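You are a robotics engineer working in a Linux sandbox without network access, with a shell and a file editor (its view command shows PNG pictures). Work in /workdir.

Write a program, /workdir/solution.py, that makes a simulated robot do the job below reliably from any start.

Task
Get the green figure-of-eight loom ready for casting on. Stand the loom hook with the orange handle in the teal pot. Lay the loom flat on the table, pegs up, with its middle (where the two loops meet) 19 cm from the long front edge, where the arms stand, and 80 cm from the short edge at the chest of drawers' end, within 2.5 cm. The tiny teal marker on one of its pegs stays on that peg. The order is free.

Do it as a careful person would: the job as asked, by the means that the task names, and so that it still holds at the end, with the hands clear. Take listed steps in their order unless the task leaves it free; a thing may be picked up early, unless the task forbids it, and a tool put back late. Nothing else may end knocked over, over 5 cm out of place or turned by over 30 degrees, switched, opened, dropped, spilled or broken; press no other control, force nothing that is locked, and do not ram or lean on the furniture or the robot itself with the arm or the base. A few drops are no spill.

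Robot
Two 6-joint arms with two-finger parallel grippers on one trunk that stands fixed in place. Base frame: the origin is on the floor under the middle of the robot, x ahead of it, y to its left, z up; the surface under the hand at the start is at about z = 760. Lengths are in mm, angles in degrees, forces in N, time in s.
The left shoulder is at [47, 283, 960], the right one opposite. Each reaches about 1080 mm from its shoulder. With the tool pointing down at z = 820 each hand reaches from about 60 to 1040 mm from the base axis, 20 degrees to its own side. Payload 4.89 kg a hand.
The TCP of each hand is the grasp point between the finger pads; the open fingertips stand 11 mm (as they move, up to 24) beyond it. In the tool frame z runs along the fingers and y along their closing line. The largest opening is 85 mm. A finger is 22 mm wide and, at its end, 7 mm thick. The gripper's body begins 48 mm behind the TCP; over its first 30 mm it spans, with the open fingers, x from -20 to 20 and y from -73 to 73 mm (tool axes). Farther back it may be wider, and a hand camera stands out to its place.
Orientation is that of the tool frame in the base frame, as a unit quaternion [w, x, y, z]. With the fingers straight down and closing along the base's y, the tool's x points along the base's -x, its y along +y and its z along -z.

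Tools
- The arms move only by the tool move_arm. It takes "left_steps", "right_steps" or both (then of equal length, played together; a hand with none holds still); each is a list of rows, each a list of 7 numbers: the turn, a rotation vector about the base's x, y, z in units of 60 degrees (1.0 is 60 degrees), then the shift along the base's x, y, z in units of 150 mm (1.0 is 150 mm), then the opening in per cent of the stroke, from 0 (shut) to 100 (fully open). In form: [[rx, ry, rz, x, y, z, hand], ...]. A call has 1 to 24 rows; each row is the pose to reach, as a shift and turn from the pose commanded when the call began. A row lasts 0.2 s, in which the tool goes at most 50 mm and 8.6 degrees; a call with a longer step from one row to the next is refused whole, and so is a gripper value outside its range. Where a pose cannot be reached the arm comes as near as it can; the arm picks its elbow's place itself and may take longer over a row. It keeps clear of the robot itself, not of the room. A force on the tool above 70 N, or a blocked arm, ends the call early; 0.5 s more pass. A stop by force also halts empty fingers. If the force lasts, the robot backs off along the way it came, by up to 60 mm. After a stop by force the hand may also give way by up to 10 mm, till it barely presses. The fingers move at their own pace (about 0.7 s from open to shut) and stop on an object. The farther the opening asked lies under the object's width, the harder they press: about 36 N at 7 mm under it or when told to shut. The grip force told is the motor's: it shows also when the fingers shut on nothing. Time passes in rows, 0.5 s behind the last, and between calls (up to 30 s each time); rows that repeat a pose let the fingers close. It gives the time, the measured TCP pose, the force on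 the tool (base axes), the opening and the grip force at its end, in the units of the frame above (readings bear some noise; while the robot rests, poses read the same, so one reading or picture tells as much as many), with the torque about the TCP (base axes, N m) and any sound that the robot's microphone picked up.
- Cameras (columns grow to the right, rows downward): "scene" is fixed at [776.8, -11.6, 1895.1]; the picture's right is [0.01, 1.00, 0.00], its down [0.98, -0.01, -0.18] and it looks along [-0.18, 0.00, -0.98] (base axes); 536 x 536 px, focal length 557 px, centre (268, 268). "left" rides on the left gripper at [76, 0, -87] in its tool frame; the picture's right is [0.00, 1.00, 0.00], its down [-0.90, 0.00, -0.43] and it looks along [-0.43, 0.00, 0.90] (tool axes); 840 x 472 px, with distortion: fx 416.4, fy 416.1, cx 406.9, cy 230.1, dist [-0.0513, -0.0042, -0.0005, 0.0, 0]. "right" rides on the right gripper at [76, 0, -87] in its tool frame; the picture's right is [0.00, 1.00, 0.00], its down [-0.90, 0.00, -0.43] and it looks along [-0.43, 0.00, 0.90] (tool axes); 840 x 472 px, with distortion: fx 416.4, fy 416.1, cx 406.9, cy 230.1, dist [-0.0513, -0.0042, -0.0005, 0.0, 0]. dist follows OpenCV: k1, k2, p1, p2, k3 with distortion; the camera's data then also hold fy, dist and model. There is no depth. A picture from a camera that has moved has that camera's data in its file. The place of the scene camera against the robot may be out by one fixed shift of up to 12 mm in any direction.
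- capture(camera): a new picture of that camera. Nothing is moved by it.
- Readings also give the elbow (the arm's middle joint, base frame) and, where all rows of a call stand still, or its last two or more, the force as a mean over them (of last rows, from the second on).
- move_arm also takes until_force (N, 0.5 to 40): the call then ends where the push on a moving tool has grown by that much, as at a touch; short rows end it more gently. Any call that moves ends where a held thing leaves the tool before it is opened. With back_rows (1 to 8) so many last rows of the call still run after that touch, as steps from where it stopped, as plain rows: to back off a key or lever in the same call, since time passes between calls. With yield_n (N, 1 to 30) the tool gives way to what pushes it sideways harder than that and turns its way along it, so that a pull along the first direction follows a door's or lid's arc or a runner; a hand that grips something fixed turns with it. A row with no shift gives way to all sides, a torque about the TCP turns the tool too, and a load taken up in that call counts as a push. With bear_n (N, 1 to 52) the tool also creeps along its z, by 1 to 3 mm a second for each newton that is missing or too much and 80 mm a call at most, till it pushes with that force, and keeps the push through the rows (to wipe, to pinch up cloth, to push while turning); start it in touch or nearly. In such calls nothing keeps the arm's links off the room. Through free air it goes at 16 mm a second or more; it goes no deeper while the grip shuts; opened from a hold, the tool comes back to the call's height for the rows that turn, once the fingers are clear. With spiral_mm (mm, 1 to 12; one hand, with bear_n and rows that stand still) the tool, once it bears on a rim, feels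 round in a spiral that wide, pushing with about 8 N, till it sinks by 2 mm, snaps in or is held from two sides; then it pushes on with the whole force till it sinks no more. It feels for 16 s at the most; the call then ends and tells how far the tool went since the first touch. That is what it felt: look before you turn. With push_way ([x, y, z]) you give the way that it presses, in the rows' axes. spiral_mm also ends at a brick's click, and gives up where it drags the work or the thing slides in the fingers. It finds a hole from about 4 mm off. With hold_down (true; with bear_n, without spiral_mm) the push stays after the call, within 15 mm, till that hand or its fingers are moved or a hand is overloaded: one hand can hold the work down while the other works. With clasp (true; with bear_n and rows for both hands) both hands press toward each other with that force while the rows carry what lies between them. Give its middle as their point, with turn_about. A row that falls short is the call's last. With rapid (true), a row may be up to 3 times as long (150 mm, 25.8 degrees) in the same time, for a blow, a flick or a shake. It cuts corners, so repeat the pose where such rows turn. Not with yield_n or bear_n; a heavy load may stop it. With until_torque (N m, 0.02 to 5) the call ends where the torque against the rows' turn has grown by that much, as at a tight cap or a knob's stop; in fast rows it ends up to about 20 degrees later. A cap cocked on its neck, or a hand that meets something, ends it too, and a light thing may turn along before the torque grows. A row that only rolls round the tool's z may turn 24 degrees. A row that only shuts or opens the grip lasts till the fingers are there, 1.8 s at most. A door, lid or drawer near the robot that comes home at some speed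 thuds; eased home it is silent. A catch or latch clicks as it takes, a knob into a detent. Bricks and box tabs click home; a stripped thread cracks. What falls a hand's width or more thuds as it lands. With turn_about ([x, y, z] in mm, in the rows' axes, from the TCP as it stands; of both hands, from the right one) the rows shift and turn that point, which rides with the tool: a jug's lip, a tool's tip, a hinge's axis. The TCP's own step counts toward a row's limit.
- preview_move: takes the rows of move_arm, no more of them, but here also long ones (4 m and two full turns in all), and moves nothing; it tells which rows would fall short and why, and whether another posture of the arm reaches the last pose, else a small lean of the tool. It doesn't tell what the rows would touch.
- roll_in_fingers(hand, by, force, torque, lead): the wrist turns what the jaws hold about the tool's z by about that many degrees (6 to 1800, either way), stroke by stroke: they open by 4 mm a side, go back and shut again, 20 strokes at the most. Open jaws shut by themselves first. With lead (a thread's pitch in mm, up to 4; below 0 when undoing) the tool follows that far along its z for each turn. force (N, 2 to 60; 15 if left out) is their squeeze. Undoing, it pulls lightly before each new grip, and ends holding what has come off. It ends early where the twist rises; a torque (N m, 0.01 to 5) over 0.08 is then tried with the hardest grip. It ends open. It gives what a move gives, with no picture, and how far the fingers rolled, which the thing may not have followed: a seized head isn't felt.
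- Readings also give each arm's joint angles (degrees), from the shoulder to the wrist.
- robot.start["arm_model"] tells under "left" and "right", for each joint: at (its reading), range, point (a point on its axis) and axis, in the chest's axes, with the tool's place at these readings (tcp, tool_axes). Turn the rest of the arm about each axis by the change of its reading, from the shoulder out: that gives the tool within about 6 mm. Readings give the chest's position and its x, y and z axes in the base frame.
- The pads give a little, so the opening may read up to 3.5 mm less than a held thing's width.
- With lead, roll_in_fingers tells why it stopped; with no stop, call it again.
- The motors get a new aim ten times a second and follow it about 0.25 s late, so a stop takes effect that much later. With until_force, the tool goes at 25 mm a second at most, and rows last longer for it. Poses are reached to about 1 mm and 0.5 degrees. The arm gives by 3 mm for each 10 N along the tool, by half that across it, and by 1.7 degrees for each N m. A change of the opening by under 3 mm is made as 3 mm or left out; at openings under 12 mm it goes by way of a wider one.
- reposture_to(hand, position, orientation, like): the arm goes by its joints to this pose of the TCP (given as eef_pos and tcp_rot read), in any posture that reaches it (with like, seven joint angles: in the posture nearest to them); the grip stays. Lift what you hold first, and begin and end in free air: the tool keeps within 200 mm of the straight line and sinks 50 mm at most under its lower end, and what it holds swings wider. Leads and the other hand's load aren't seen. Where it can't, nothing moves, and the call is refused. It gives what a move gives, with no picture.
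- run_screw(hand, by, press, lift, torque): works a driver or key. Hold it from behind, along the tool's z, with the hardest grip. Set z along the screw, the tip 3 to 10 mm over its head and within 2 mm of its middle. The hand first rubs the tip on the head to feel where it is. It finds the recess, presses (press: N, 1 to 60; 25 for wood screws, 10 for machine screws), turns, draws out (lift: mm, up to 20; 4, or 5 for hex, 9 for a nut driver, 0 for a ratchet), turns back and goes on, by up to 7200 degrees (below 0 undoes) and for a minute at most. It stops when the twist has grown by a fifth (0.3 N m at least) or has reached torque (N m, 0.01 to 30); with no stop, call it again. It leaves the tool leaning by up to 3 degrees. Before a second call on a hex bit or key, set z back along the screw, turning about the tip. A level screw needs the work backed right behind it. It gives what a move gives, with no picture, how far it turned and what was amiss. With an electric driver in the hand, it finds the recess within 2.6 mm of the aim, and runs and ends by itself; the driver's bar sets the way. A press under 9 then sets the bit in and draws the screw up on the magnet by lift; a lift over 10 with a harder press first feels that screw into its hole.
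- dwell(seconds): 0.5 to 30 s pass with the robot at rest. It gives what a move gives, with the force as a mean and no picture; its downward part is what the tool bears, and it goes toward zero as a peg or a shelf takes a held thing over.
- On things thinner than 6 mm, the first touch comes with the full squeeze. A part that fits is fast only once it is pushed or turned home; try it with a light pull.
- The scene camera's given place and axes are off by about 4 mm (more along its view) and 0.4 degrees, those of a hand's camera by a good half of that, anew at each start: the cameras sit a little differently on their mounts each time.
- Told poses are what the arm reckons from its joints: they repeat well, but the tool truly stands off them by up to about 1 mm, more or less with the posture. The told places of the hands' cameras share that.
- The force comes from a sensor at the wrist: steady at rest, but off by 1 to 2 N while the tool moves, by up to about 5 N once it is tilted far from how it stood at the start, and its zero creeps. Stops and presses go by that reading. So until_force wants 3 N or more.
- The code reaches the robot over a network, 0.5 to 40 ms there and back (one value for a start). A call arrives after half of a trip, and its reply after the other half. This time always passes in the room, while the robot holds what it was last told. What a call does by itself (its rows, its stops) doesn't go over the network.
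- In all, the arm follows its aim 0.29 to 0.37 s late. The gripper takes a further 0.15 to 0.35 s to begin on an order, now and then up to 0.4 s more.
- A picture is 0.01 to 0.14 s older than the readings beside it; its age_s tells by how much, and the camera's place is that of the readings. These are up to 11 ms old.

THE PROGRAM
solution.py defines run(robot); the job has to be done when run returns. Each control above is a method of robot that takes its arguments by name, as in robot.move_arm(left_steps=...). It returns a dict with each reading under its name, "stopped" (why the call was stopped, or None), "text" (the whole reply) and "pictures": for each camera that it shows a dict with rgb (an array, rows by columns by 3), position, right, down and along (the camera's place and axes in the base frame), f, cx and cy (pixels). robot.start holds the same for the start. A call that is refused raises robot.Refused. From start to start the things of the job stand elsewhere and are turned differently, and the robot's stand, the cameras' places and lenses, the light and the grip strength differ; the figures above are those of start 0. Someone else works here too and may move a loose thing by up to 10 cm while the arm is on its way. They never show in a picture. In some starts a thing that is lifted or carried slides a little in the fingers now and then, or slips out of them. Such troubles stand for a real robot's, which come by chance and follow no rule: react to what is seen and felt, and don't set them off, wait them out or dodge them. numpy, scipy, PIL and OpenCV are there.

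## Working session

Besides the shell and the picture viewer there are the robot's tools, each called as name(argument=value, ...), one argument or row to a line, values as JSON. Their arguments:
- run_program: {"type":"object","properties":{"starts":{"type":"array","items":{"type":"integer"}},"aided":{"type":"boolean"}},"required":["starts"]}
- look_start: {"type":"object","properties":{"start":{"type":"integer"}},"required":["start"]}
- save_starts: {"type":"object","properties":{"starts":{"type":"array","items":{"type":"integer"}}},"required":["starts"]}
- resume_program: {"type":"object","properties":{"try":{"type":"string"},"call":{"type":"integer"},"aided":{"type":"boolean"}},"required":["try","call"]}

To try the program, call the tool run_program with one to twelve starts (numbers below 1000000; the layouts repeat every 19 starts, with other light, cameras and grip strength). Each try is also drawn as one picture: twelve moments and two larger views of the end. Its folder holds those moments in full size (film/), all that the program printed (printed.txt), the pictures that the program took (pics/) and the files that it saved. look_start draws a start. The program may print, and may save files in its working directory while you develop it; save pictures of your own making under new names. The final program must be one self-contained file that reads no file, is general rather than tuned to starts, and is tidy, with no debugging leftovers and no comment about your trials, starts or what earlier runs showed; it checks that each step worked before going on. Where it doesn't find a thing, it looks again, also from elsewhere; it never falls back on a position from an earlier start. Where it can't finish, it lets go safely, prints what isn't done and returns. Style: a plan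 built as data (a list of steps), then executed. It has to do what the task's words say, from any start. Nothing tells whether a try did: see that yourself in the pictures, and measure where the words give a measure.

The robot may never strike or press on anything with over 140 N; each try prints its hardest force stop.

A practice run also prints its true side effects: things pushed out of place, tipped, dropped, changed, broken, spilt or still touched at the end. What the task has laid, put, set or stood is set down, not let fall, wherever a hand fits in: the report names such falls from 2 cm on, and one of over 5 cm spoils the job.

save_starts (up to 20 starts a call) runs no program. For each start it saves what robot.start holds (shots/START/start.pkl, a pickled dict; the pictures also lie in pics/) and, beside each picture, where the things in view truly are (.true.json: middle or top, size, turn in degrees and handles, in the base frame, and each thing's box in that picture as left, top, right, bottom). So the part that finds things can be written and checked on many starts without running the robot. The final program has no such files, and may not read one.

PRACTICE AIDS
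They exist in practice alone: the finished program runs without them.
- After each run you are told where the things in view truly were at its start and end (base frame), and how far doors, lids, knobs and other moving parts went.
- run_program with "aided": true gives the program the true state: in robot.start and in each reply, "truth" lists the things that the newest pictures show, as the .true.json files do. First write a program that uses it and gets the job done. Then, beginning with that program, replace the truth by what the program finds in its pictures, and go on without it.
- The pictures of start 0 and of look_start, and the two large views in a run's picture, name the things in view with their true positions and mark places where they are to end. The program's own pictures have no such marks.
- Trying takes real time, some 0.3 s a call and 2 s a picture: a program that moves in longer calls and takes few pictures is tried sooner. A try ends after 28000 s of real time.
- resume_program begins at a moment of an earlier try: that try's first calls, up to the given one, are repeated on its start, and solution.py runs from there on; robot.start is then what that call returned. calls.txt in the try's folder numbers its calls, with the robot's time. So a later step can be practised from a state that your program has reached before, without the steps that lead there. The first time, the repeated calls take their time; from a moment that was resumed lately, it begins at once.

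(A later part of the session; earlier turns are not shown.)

```bash
cd /workdir && ls && cat build.sh && wc -l src/*.py && cat src/a_head.py src/b_see.py
```

```text
__pycache__
build.sh
mont.py
pics
runs
shape.py
shots
solution.py
src
src_v1
start0
t2.py
t_pot.py
t_see.py
tk.py
#!/bin/sh
# build.sh [final | drop MODE SEED]
cd /workdir; cat src/[a-e]_*.py > solution.py
if [ "$1" = drop ]; then printf '\nDROP_MODE, DROP_SEED = "%s", %s\n' "$2" "$3" >> solution.py; cat src/y_drop.py >> solution.py; fi
[ "$1" = final ] || cat src/z_dev.py >> solution.py; python3 -m py_compile solution.py
  134 src/a_head.py
  239 src/b_see.py
  140 src/c_move.py
  490 src/d_steps.py
   62 src/e_plan.py
   31 src/y_drop.py
   58 src/z_dev.py
 1154 total
"""Lay the figure-of-eight loom in its place and stand the loom hook in the teal pot.

Lengths are in mm, angles in degrees, places in the base frame. A hand's pose is
[x, y, z, yaw, pitch]: with both angles at zero the fingers point down, close along y
and have the camera on the robot's side; pitch tips them toward the camera's side.
"""
import itertools
from collections import namedtuple

import cv2
import numpy as np
from scipy import ndimage, optimize
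from scipy.interpolate import CubicSpline
from scipy.spatial import distance
from scipy.spatial.transform import Rotation

# The job.
FROM_FRONT_EDGE = 190.0
FROM_SHORT_EDGE = 800.0
TABLE_Z = 760.0

# The loom: the line between its two rails, from the middle to one end of the S.
# The other half is the same, turned about the middle.
HALF_TRACK = np.array([[0, 0], [32, 34], [75, 61], [133, 74], [198, 64], [252, 26],
                       [255, -17], [213, -58], [154, -72], [94, -70], [43, -55]], float)
TRACK_WIDTH = 44.0
RAIL_Z = TABLE_Z + 7.0
PEG_Z = TABLE_Z + 34.0

# The hook and the pot.
HOOK_LENGTH = 138.0
HANDLE_LENGTH = 97.0
HANDLE_Z = TABLE_Z + 5.5
POT_OUTER, POT_INNER = 38.7, 35.0
RIM_Z = TABLE_Z + 95.0
POT_FLOOR_Z = TABLE_Z + 9.0

# The hands.
HANDS = ("left", "right")
OPEN = 85.0
FINGER_HALF_WIDTH = 11.0
CAMERA_IN_TOOL = np.array([76.0, 0.0, -87.0])
CAMERA_SLANT = 25.5
UP = np.array([0.0, 0.0, 1.0])


class Setback(Exception):
    """A step did not work out; its stage can be begun again."""


# ---------------------------------------------------------------- geometry

def heading(degrees):
    return np.array([np.cos(np.radians(degrees)), np.sin(np.radians(degrees))])


def azimuth(vector):
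    return np.degrees(np.arctan2(vector[1], vector[0]))


def turned(points, degrees):
    c, s = heading(degrees)
    return np.asarray(points) @ np.array([[c, s], [-s, c]])


def nearest_angle(angle, to, period=360.0):
    return to + (angle - to + period / 2) % period - period / 2


def at_height(points, z):
    points = np.asarray(points, float)
    return np.concatenate([points, np.full(points.shape[:-1] + (1,), z)], axis=-1)


def tool_turn(yaw, pitch):
    return Rotation.from_euler("ZY", [yaw, pitch + 180.0], degrees=True)


def tool_pose(place, yaw, pitch, point=(0.0, 0.0, 0.0)):
    """The pose that brings a point of the tool frame to a place."""
    return np.array([*(np.asarray(place) - tool_turn(yaw, pitch).apply(point)), yaw, pitch])


def camera_pose(eye, yaw=0.0, slant=0.0):
    """The pose from which the camera at `eye` looks toward `yaw`, `slant` off straight down."""
    return tool_pose(eye, yaw, CAMERA_SLANT - slant, CAMERA_IN_TOOL)


def fingertip_reach(opening):
    """How far the fingertips stand beyond the TCP; they swing forward as they close."""
    return np.interp(opening, [15.0, 30.0, 45.0, 60.0, 72.0, OPEN], [24.0, 23.6, 22.0, 19.0, 15.6, 11.0])


def track_outline(count=160):
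    """Points along the loom's track and their unit normals, in the loom's frame."""
    knots = np.vstack([-HALF_TRACK[:0:-1], HALF_TRACK])
    run = np.r_[0.0, np.cumsum(np.linalg.norm(np.diff(knots, axis=0), axis=1))]
    spline, along = CubicSpline(run, knots), np.linspace(0.0, run[-1], count)
    tangents = spline(along, 1)
    return spline(along), turned(tangents / np.linalg.norm(tangents, axis=1, keepdims=True), 90.0)


TRACK, TRACK_NORMALS = track_outline()


def on_loom(loom, points):
    """Points of the loom's frame on the table, for a loom at (x, y, yaw)."""
    return loom[:2] + turned(points, loom[2])


def beside_track(*offsets):
    return np.vstack([TRACK + offset * TRACK_NORMALS for offset in offsets])


class Grid:
    """A raster over the table's plane; rows run along x, columns along y."""

    def __init__(self, low, high, step):
        self.low, self.step = np.asarray(low, float), step
        axes = [np.arange(a, b, step) for a, b in zip(self.low, high)]
        self.points = np.stack(np.meshgrid(*axes, indexing="ij"), axis=-1)

    def read(self, image, points):
        cells = np.moveaxis((np.asarray(points) - self.low) / self.step, -1, 0)
        return ndimage.map_coordinates(image, cells, order=1, mode="nearest")

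    def peak(self, image):
        cell = np.unravel_index(np.argmax(image), image.shape)
        return self.points[cell], image[cell]


WORK_AREA = ((150.0, -800.0), (1150.0, 800.0))


# ---------------------------------------------------------------- seeing

class View:
    """A hand camera's picture, with its colours taken relative to the table top's."""

    def __init__(self, picture, hidden=None):
        self.eye = np.asarray(picture["position"], float)
        self.axes = np.array([picture[name] for name in ("right", "down", "along")], float)
        self.focal = np.array([picture["f"], picture.get("fy", picture["f"])])
        self.centre = np.array([picture["cx"], picture["cy"]])
        self.dist = np.asarray(picture.get("dist", np.zeros(5)), float)
        level = np.log(cv2.GaussianBlur(picture["rgb"].astype(np.float32), (0, 0), 0.7) + 4.0)
        self.light = level[..., 1].copy()
        red, yellow = level[..., 0] - level[..., 1], level[..., 1] - level[..., 2]
        plain = (self.light > np.median(self.light) - 0.3) & (abs(red + 0.06) < 0.14) & (abs(yellow) < 0.14)
        self.red = red - (np.median(red[plain]) if plain.any() else 0.0)
        self.yellow = yellow - (np.median(yellow[plain]) if plain.any() else 0.0)
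        self.clear = np.ones(red.shape, bool) if hidden is None else ~hidden

    def project(self, points):
        local = (np.asarray(points, float) - self.eye) @ self.axes.T
        x, y = np.moveaxis(local[..., :2] / np.maximum(local[..., 2:], 1e-3), -1, 0)
        k1, k2, p1, p2, k3 = self.dist
        r2 = np.minimum(x * x + y * y, 2.5)
        gain = 1.0 + r2 * (k1 + r2 * (k2 + r2 * k3))
        bent = [x * gain + 2 * p1 * x * y + p2 * (r2 + 2 * x * x),
                y * gain + 2 * p2 * x * y + p1 * (r2 + 2 * y * y)]
        return np.stack(bent, axis=-1) * self.focal + self.centre

    def sample(self, image, points):
        """An image's values where these points appear; NaN where they are out of sight."""
        pixels = np.moveaxis(self.project(points)[..., ::-1], -1, 0)
        shown = np.where(self.clear, image, np.nan).astype(np.float32)
        return ndimage.map_coordinates(shown, pixels, order=1, cval=np.nan)

    def onto_plane(self, pixels, origin, normal):
        flat = ((np.asarray(pixels, float) - self.centre) / self.focal).reshape(-1, 1, 2)
        flat = cv2.undistortPoints(flat, np.eye(3), self.dist).reshape(-1, 2)
        rays = at_height(flat, 1.0) @ self.axes
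        return self.eye + rays * (((origin - self.eye) @ normal) / (rays @ normal))[:, None]

    def green(self):
        return (self.yellow > 0.42) & (self.red < 0.17)

    def orange(self):
        return (self.red > 0.4) & (self.yellow > 0.27)

    def teal(self):
        return (self.red < -0.12) & (abs(self.yellow + 0.03) < 0.17)


def finger_mask(start, hand):
    """The part of a hand camera's picture that its own open fingers hide."""
    view = View(start["pictures"][hand])
    turn = Rotation.from_quat(np.roll(start[hand + "_tcp_rot"], -1))
    mask = np.zeros(view.light.shape, np.uint8)
    boxes = [((-14, 14), (40, 54), (-30, 14)), ((-14, 14), (40, 64), (-40, -3)), ((-16, 16), (38, 78), (-65, -32))]
    for box, side in itertools.product(boxes, (-1, 1)):
        corners = np.array(list(itertools.product(*box)), float) * [1, side, 1]
        pixels = view.project(start[hand + "_eef_pos"] + turn.apply(corners))
        cv2.fillConvexPoly(mask, cv2.convexHull(pixels.round().astype(np.int32)), 1)
    return mask.astype(bool)


def edge_along(view, origin, direction):
    """Where, going out from a place on the table, its top gives way to the wooden floor."""
    steps = np.arange(0.0, 650.0)
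    line = origin + steps[:, None] * direction
    strip = line[:, None] + np.arange(-6.0, 7.0, 2.0)[:, None] * turned(direction, 90.0)
    warmth = view.sample(view.red + np.minimum(view.yellow, view.red), at_height(strip, TABLE_Z)).mean(axis=1)
    for i in np.flatnonzero(warmth[15:-25] > 0.17) + 15:
        inside, outside = np.median(warmth[i - 15:i - 3]), np.median(warmth[i + 2:i + 12])
        if inside < 0.15 and outside - inside > 0.17 and warmth[i:i + 25].min() > 0.12:
            return line[i - 4 + np.argmax(warmth[i - 4:i + 12] > (inside + outside) / 2)]
    return None


def find_front_edge(views):
    """A point on the table's front edge and the unit vector from it into the table."""
    hits = [edge_along(view, view.eye[:2] + [40.0, across], heading(180.0))
            for view in views for across in range(-360, 361, 30)]
    hits = np.array([hit for hit in hits if hit is not None])
    best = np.zeros(len(hits), bool)
    for a, b in itertools.combinations(hits, 2):
        if abs(b[1] - a[1]) > 200.0:
            close = abs((hits - a) @ heading(azimuth(b - a) + 90.0)) < 4.0
            best = close if close.sum() > best.sum() else best
    if best.sum() < 12:
        return None
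    slope, offset = np.polyfit(hits[best, 1], hits[best, 0], 1)
    return np.array([offset, 0.0]), heading(azimuth([1.0, -slope]))


def find_corner(view, point, inward):
    """Where the front edge meets the short edge on the robot's right, by the chest of drawers."""
    outward = turned(inward, -90.0)
    under = point + ((view.eye[:2] - point) @ outward - 150.0) * outward
    hits = [edge_along(view, under + depth * inward, outward) for depth in range(15, 180, 15)]
    runs = np.array([(hit - point) @ outward for hit in hits if hit is not None])
    if len(runs) < 4 or (abs(runs - np.median(runs)) < 4.0).sum() < 4:
        return None
    return point + np.median(runs) * outward


def find_loom(views):
    """The loom's (x, y, yaw) if it lies flat with its pegs up, else None."""
    rails, gaps = beside_track(-18.0, -10.0, 10.0, 18.0), beside_track(-27.0, -2.0, 2.0, 27.0)
    grid = Grid(*WORK_AREA, 2.0)
    votes = np.array([view.sample(view.green() * 2.0 - 1.0, at_height(grid.points, RAIL_Z)) for view in views])
    seen = np.isfinite(votes).sum(axis=0)
    green = (np.nansum(votes, axis=0) / np.maximum(seen, 1)).astype(np.float32)

    coarse, guesses = Grid(*WORK_AREA, 6.0), []
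    small = grid.read(ndimage.gaussian_filter(green, 2.0), coarse.points)
    for yaw in range(0, 180, 3):
        kernel = np.zeros((111, 111), np.float32)
        for points, weight in ((rails, 1.0), (beside_track(-40.0, 40.0), -2.0)):
            np.add.at(kernel, tuple((turned(points, yaw) / coarse.step + 55).round().astype(int).T), weight)
        place, score = coarse.peak(cv2.filter2D(small, -1, kernel, borderType=cv2.BORDER_CONSTANT))
        guesses.append((score, *place, yaw))
    loom = np.array(max(guesses)[1:], float)

    def misfit(pose, image):
        return grid.read(image, on_loom(pose, gaps)).mean() - grid.read(image, on_loom(pose, rails)).mean()

    for blur in (2.0, 0.8):
        simplex = loom + np.vstack([np.zeros(3), np.diag([3.0, 3.0, 1.0])])
        loom = optimize.minimize(misfit, loom, args=(ndimage.gaussian_filter(green, blur),), method="Nelder-Mead",
                                 options={"initial_simplex": simplex, "xatol": 0.05, "fatol": 1e-4}).x
    share = grid.read((seen > 0).astype(np.float32), on_loom(loom, rails)).mean()
    return loom if share > 0.3 and -misfit(loom, green) > 1.05 * share else None


def orange_patches(view, origin, normal, least=150):
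    """The points of each orange patch of at least so many pixels, taken to lie in a plane."""
    mask = cv2.morphologyEx(view.orange().astype(np.uint8), cv2.MORPH_CLOSE, np.ones((5, 5), np.uint8))
    _, labels, stats, _ = cv2.connectedComponentsWithStats(mask)
    for label in np.flatnonzero(stats[1:, cv2.CC_STAT_AREA] >= least) + 1:
        yield view.onto_plane(np.argwhere(labels == label)[:, ::-1], origin, normal)


def orange_bars(view, origin, normal):
    """The orange patches as bars in a plane: (one end, the other end, width)."""
    for points in orange_patches(view, origin, normal):
        middle = points.mean(axis=0)
        along, across, _ = np.linalg.svd(points - middle, full_matrices=False)[2]
        first, last = np.percentile((points - middle) @ along, [0.2, 99.8])
        width = np.ptp(np.percentile((points - middle) @ across, [2, 98]))
        yield middle + first * along, middle + last * along, width


def shaft_contrast(view, end, outward):
    """How clearly a thin line goes on from this end of the handle."""
    across = np.cross(UP, outward)
    patch = end + np.arange(4.0, 28.0)[:, None, None] * outward + np.arange(-7.0, 7.1, 0.5)[:, None] * across
    light = view.sample(view.light, patch)
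    ridges = np.nan_to_num(light[:, 6:-6] - (light[:, :-12] + light[:, 12:]) / 2)
    return abs(np.median(ridges, axis=0)).max()


def find_handle(view):
    """The lying handle's (butt, neck), taken to be at the table's level, or None."""
    bars = [(abs(np.linalg.norm(b - a) - HANDLE_LENGTH), a, b)
            for a, b, width in orange_bars(view, HANDLE_Z * UP, UP) if 8.0 < width < 24.0]
    if not bars or min(bar[0] for bar in bars) > 22.0:
        return None
    _, a, b = min(bars, key=lambda bar: bar[0])
    along = (b - a) / np.linalg.norm(b - a)
    return np.array((a, b) if shaft_contrast(view, b, along) > shaft_contrast(view, a, -along) else (b, a))


def triangulate(eyes, points):
    """The point nearest to the lines of sight from the eyes through the points."""
    rays = [(point - eye) / np.linalg.norm(point - eye) for eye, point in zip(eyes, points)]
    across = [np.eye(3) - np.outer(ray, ray) for ray in rays]
    return np.linalg.solve(sum(across), sum(matrix @ eye for matrix, eye in zip(across, eyes)))


def find_handle_in_depth(view, side_view):
    """The handle's (butt, neck), raised where the second view shows that it lies on something, or None."""
    handle, again = find_handle(view), find_handle(side_view)
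    if handle is None or again is None:
        return handle
    if np.subtract(*handle) @ np.subtract(*again) < 0.0:
        again = again[::-1]
    ends = np.array([triangulate([view.eye, side_view.eye], points) for points in zip(handle, again)])
    rise = ends[:, 2] - HANDLE_Z
    plausible = abs(np.linalg.norm(ends[1] - ends[0]) - HANDLE_LENGTH) < 8.0 and -10.0 < rise.min() <= rise.max() < 45.0
    return ends if plausible and rise.mean() > 4.0 else handle


def find_pot(view):
    """The middle of the teal pot's rim, or None."""
    grid = Grid(*WORK_AREA, 2.0)
    rim_plane = at_height(grid.points, RIM_Z)
    light = view.sample(view.light, rim_plane)
    teal = np.nan_to_num(view.sample(view.teal(), rim_plane))
    radius = np.linalg.norm(Grid((-50, -50), (51, 51), 2.0).points, axis=-1)

    def ring_mean(image, low, high):
        kernel = ((radius >= low) & (radius <= high)).astype(np.float32)
        return cv2.filter2D(image, -1, kernel / kernel.sum())

    light = np.where(np.isfinite(light), light, np.median(view.light) - 0.5).astype(np.float32)
    darkness = ring_mean(light, 41, 47) - ring_mean(light, 25, 33)
    middle, score = grid.peak(np.clip(darkness, 0.0, None) * ring_mean(teal, 25, 38) ** 2)
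    if score < 0.1:
        return None

    spokes = heading(np.arange(0.0, 360.0, 6.0)).T
    near = Grid(middle - 12.0, middle + 12.1, 0.5)
    patch = Grid(middle - 56.0, middle + 56.0, 0.5)
    light = view.sample(view.light, at_height(patch.points, RIM_Z))

    def rise(at):
        outer, inner = (patch.read(light, near.points[:, :, None] + r * spokes) for r in (at + 1.2, at - 1.2))
        return np.sqrt(abs(np.nan_to_num(outer - inner))).mean(axis=-1)

    middle, sharpness = near.peak(rise(POT_OUTER) + rise(POT_INNER))
    return middle if sharpness > 0.5 else None


def clearance_map(views, grid, loom):
    """The distance from each cell to the nearest thing on the table other than the loom."""
    things = np.zeros(grid.points.shape[:2], bool)
    for view in views:
        usual = cv2.medianBlur((view.light * 40).astype(np.uint8), 21) / 40.0
        odd = (abs(view.light - usual) > 0.2) | (np.hypot(view.red, view.yellow) > 0.2)
        odd |= view.light < np.median(view.light) - 1.2
        odd &= ~ndimage.binary_dilation(view.green(), iterations=5)
        things |= view.sample(odd, at_height(grid.points, TABLE_Z)) > 0.5
    own = np.zeros(things.shape, np.uint8)
    track = ((on_loom(loom, TRACK) - grid.low) / grid.step)[:, ::-1].round().astype(np.int32)
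    cv2.polylines(own, [track], False, 1, int((TRACK_WIDTH + 18.0) / grid.step))
    labels, _ = ndimage.label(things & (own == 0))
    things = (labels > 0) & (np.bincount(labels.ravel())[labels] > 8)
    return ndimage.distance_transform_edt(~things) * grid.step
```

```bash
cd /workdir && cat src/c_move.py src/e_plan.py src/z_dev.py src/y_drop.py
```

```text
# ---------------------------------------------------------------- moving

class Arms:
    """Both arms, moved through poses instead of relative rows."""

    TRAVEL_Z = 970.0

    def __init__(self, robot):
        self.robot, self.state = robot, robot.start
        self.masks = {hand: finger_mask(robot.start, hand) for hand in HANDS}
        self.opening = dict.fromkeys(HANDS, OPEN)
        self.winding = dict.fromkeys(HANDS, 0.0)

    def base(self, hand):
        return np.array(self.robot.start["arm_model"][hand]["point"][0][:2])

    def width(self, hand):
        return self.state[hand + "_width"]

    def turn(self, hand):
        return Rotation.from_quat(np.roll(self.state[hand + "_tcp_rot"], -1))

    def pose(self, hand):
        _, closing, fingers = self.turn(hand).as_matrix().T
        yaw = nearest_angle(azimuth(closing) - 90.0, self.winding[hand])
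        pitch = np.degrees(np.arctan2(-fingers[:2] @ heading(yaw), -fingers[2]))
        return np.array([*self.state[hand + "_eef_pos"], yaw, pitch])

    def wrist_yaw(self, hand, yaw, place):
        """The same yaw, counted so that it lies within the wrist's range at this place."""
        return nearest_angle(yaw, azimuth(place[:2] - self.base(hand)))

    def look(self, hand):
        return View(self.robot.capture(camera=hand)["pictures"][hand], self.masks[hand])

    def rows(self, hand, poses):
        here, back = self.pose(hand)[:3], self.turn(hand).inv()
        rows, last = [], np.zeros(3)
        for pose in poses:
            turn = (tool_turn(*pose[3:]) * back).as_rotvec(degrees=True)
            if np.linalg.norm(turn - last) > 180.0:
                turn *= 1.0 - 360.0 / max(np.linalg.norm(turn), 1.0)
            rows.append([*(turn / 60.0), *((pose[:3] - here) / 150.0), 100.0 * self.opening[hand] / OPEN])
            last = turn
        return rows

    def between(self, paths, pace, swing):
        """The poses of both hands, row by row, along their waypoints."""
        ways = np.array([[self.pose(hand), *path] for hand, path in paths.items()])
        poses = []
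        for start, end in zip(np.moveaxis(ways[:, :-1], 1, 0), np.moveaxis(ways[:, 1:], 1, 0)):
            shift, turn = (np.linalg.norm(part, axis=1).max() for part in np.split(end - start, [3], axis=1))
            count = max(shift / pace, turn / swing)
            poses.extend(np.linspace(start, end, max(int(np.ceil(count)), 1) + 1)[1:])
        return np.array(poses)

    def follow(self, paths, pace=42.0, swing=7.5, touch=None):
        """Move through the waypoints. With `touch` (N), stop at a contact and tell whether there was one."""
        poses = self.between(paths, pace, swing)
        guard = {} if touch is None else {"until_force": touch}
        for first in range(0, len(poses), 22):
            part = dict(zip(paths, np.moveaxis(poses[first:first + 22], 1, 0)))
            self.state = self.robot.move_arm(**{hand + "_steps": self.rows(hand, part[hand]) for hand in part}, **guard)
            self.winding.update({hand: part[hand][len(part[hand]) // 2, 3] for hand in part})
            stopped = self.state["stopped"]
            if stopped and touch is not None and "as much as was asked" in stopped:
                return True
            if stopped:
                raise Setback(f"a move was stopped: {stopped}")
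            if any(np.linalg.norm(self.pose(hand)[:3] - part[hand][-1, :3]) > 12.0 for hand in part):
                raise Setback("an arm fell short of its pose")
        return False

    def reaches(self, paths):
        poses = self.between(paths, 400.0, 60.0)
        steps = {hand + "_steps": self.rows(hand, poses[:, i]) for i, hand in enumerate(paths)}
        return "every row is in reach" in self.robot.preview_move(**steps)["text"]

    def raised(self, pose):
        return np.r_[pose[:2], max(pose[2], self.TRAVEL_Z), pose[3:]]

    def overhead(self, goals):
        """Waypoints to the goals that cross the table above everything on it."""
        return {hand: [self.raised(self.pose(hand)), self.raised(goal), goal] for hand, goal in goals.items()}

    def travel(self, **goals):
        self.follow(self.overhead(goals))

    def shift(self, hands, by, **options):
        return self.follow({hand: [self.pose(hand) + np.r_[by, 0.0, 0.0]] for hand in hands}, **options)

    def grip(self, hands, opening):
        self.opening.update(dict.fromkeys(hands, opening))
        row = [0.0] * 6 + [100.0 * opening / OPEN]
        self.state = self.robot.move_arm(**{hand + "_steps": [row, row] for hand in hands})


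def other(hand):
    return HANDS[1 - HANDS.index(hand)]


def parking(hand):
    return np.array([430.0, 660.0 if hand == "left" else -660.0, 1170.0, 0.0, 0.0])


class Job:
    """The arms and what has been found out so far."""

    def __init__(self, robot):
        self.arms = Arms(robot)
        self.inward = self.goal = None
        self.loom = self.loom_place = self.station = None
        self.pot = self.handle = self.hold = None
        self.view, self.attempt = None, 0

    def search(self, what, find, lookouts):
        """Look from one (hand, pose) after another until `find` sees the thing."""
        for hand, pose in lookouts:
            goals = {hand: pose}
            if np.linalg.norm(self.arms.pose(other(hand))[:2] - pose[:2]) < 380.0:
                goals[other(hand)] = parking(other(hand))
            if self.arms.reaches(self.arms.overhead(goals)):
                self.arms.travel(**goals)
                self.view = self.arms.look(hand)
                found = find(self.view)
                if found is not None:
                    return found
        raise Setback(f"{what} was not seen")

    def lookouts(self, last_seen, height):
        """Poses that look at a place from near by, then poses that cover the table."""
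        if last_seen is not None:
            hand = "left" if last_seen[1] > -20.0 else "right"
            for back, side in ((0.25, 0.0), (0.55, 40.0), (0.1, -50.0)):
                eye = np.r_[last_seen[:2] + [-back * height, side], TABLE_Z + height]
                yield hand, camera_pose(eye, 0.0, np.degrees(np.arctan(back)) + 5.0)
        for x, y in ((600.0, 150.0), (480.0, -350.0), (420.0, 150.0), (650.0, -200.0), (600.0, 420.0)):
            yield "left" if y > 0 else "right", camera_pose([x, y, 1220.0], 0.0, 20.0 if x > 500 else 5.0)


# ---------------------------------------------------------------- the plan

def let_go(job):
    """Put down whatever is held, or note where the hook was lost; open the hands and lift them clear."""
    arms = job.arms
    shut = [hand for hand in HANDS if arms.opening[hand] == 0.0]
    if len(shut) == 2:
        set_loom_down(job)
    elif shut and arms.width(shut[0]) > 1.0:
        put_hook_down(job)
    elif shut:
        job.handle = job.handle + np.r_[arms.pose(shut[0])[:2] - job.hold.picked_at[:2], 0.0]
        arms.grip(shut, HOOK_RELEASE_OPENING)
    for hand in HANDS:
        if arms.opening[hand] < OPEN:
            arms.follow({hand: [arms.raised(arms.pose(hand))]})
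            arms.grip([hand], OPEN)


def park(job):
    job.arms.travel(**{hand: parking(hand) for hand in HANDS})


def hands_clear(job):
    return all(np.linalg.norm(job.arms.pose(hand) - parking(hand)) < 30.0 for hand in HANDS)


Stage = namedtuple("Stage", "aim holds steps")

LOOM_STEPS = [choose_place, hover_over_loom, grip_loom, carry_loom, set_loom_down]
HOOK_STEPS = [find_hook, hover_over_hook, make_hook_handy, grip_hook, carry_hook, seat_hook, release_hook]
PLAN = [
    Stage("measure the table", table_measured, [measure_table]),
    Stage("lay the loom in its place", loom_in_place, LOOM_STEPS),
    Stage("stand the hook in the pot", hook_in_pot, HOOK_STEPS),
    Stage("see that the loom is still in its place", loom_in_place, LOOM_STEPS),
]
FINISH = Stage("take the hands clear", hands_clear, [park])
ATTEMPTS = 8


def carry_out(job, stage):
    """Go through a stage's steps until its check holds; after a setback, let go and begin again."""
    for job.attempt in range(ATTEMPTS + 1):
        try:
            let_go(job)
            if stage.holds(job):
                return True
            if job.attempt < ATTEMPTS:
                for step in stage.steps:
                    step(job)
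        except (Setback, job.arms.robot.Refused) as trouble:
            print(f"{stage.aim}: {trouble}")
    return False


def run(robot):
    job = Job(robot)
    undone = list(itertools.dropwhile(lambda stage: carry_out(job, stage), PLAN))
    if not carry_out(job, FINISH):
        undone.append(FINISH)
    print("Not done: " + "; ".join(stage.aim for stage in undone) if undone else "Done.")


# ================= development logging =================
np.set_printoptions(precision=1, suppress=True, linewidth=200)
_LOG = open("log.txt", "w")
def log(*a): print(*a, file=_LOG, flush=True)
def _wrap(f):
    def g(job):
        log("==", f.__name__, "t", job.arms.state["time_s"])
        try:
            r = f(job)
        except Exception as e:
            log("   !!", repr(e)); raise
        log("   ->", r, "goal", job.goal, "loom", job.loom, "place", job.loom_place, "pot", job.pot, "handle", None if job.handle is None else np.ravel(job.handle), "hold", job.hold and (job.hold.hand, job.hold.butt, round(job.hold.tilt, 1), job.hold.picked_at, job.hold.yaw_at_pot))
        return r
    return g
PLAN = [s._replace(holds=_wrap(s.holds), steps=[_wrap(f) for f in s.steps]) for s in PLAN]
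class _Spy:
    def __init__(self, robot):
        self.r, self.start, self.Refused, self.n = robot, dict(robot.start), robot.Refused, 0
        if not all(h in self.start.get("pictures", {}) for h in HANDS):
            log("resumed", list(self.start))
            self.start.update(robot.dwell(seconds=0.5))
            self.start["pictures"] = {h: robot.capture(camera=h)["pictures"][h] for h in HANDS}
            if "arm_model" not in self.start:
                self.start["arm_model"] = {"left": {"point": [[60, 420, 0]]}, "right": {"point": [[60, -420, 0]]}}
    def capture(self, **k):
        self.n += 1; log(f"   #{self.n} capture", k); return self.r.capture(**k)
    def preview_move(self, **k):
        self.n += 1; r = self.r.preview_move(**k)
        if "every row is in reach" not in r["text"]: log(f"   #{self.n} preview", list(k), r["text"][:260].replace("\n", " | "))
        return r
    def move_arm(self, **k):
        self.n += 1; r = self.r.move_arm(**k)
        s = " ".join(f"{h[0]}{np.array(r[h + '_eef_pos'])} w{r[h + '_width']} F{np.array(r[h + '_force'])}" for h in HANDS if h + "_steps" in k)
        extra = [l for l in r["text"].split("\n") if not l.startswith(("left_", "right_", "time_s", "chest")) and "joints allow" not in l]
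        log(f"   #{self.n} t{r['time_s']}", s, k.get("until_force", ""), (r["stopped"] or "")[:130], [e[:200] for e in extra if e != r["stopped"]] or "")
        return r
_tri = triangulate
def triangulate(*a):
    r = _tri(*a); log("   tri", r); return r
_sc = shaft_contrast
def shaft_contrast(*a):
    r = _sc(*a); log("   shaft", a[1], round(float(r), 3)); return r
_sh = sight_held_hook
def sight_held_hook(*a):
    r = _sh(*a); log("   held", r and (r.butt, round(r.tilt, 1))); return r
_fp = find_pot
def find_pot(*a):
    r = _fp(*a); log("   pot", r); return r
def _named(name):
    f = globals()[name]
    def g(*a, **k):
        r = f(*a, **k); log("   ", name, r if not isinstance(r, Hold) else (r.hand, r.picked_at, r.yaw_at_pot, "room", round(room_for_hand(a[0], r.picked_at), 1))); return r
    globals()[name] = g
for _n in ("grip_for_pot", "any_grip", "lay_hook_aside", "put_hook_down", "way_round_loom"): _named(_n)
_run = run
def run(robot): _run(_Spy(robot))


# ================= development: let the hook go somewhere on its way, once =================
_real_carry = carry_hook
def _drop_carry(job):
    if getattr(job, "dropped", False): return _real_carry(job)
    job.dropped = True
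    arms, hand = job.arms, job.hold.hand
    rng = np.random.default_rng(int(abs(np.sum(arms.robot.start["left_eef_pos"]) * 977 + np.sum(arms.robot.start["right_eef_pos"]) * 131)) + DROP_SEED)
    if DROP_MODE == "path":
        got, follow = {}, arms.follow
        arms.follow = lambda paths, **k: got.update(paths)
        _real_carry(job); del arms.follow
        poses = arms.between(got, 22.0, 5.0)[:, 0]
        n = int(rng.uniform(0.45, 1.0) * len(poses))
        arms.follow({hand: list(poses[:n + 1])}, pace=23.0, swing=5.1)
    else:
        for _ in range(40):
            if DROP_MODE == "far":
                place = job.hold.picked_at[:2] + 125.0 * heading(rng.uniform(-30, 40)); yaw = job.hold.picked_at[3] + rng.uniform(-30, 30); z = 795.0
            else:
                place = job.goal + [rng.uniform(-110, 130), rng.uniform(-300, 150)]; yaw = rng.uniform(-170, 120); z = 835.0
            goal = np.r_[place, z, yaw, 15.0 if DROP_MODE == "far" else 26.0]
            path = [job.hold.picked_at + [0, 0, 60, 0, 0], np.r_[goal[:2], 850.0, goal[3:]], goal]
            if np.linalg.norm(place - job.pot) > 170 and arms.reaches({hand: path}): break
        arms.follow({hand: path}, pace=20.0, swing=5.0)
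    log("DROP at", arms.pose(hand)); print("test drop at", arms.pose(hand))
    job.handle = job.handle + np.r_[arms.pose(hand)[:2] - job.hold.picked_at[:2], 0.0]
    arms.grip([hand], 30.0)
    raise Setback("test drop")
HOOK_STEPS[HOOK_STEPS.index(carry_hook)] = _drop_carry
```

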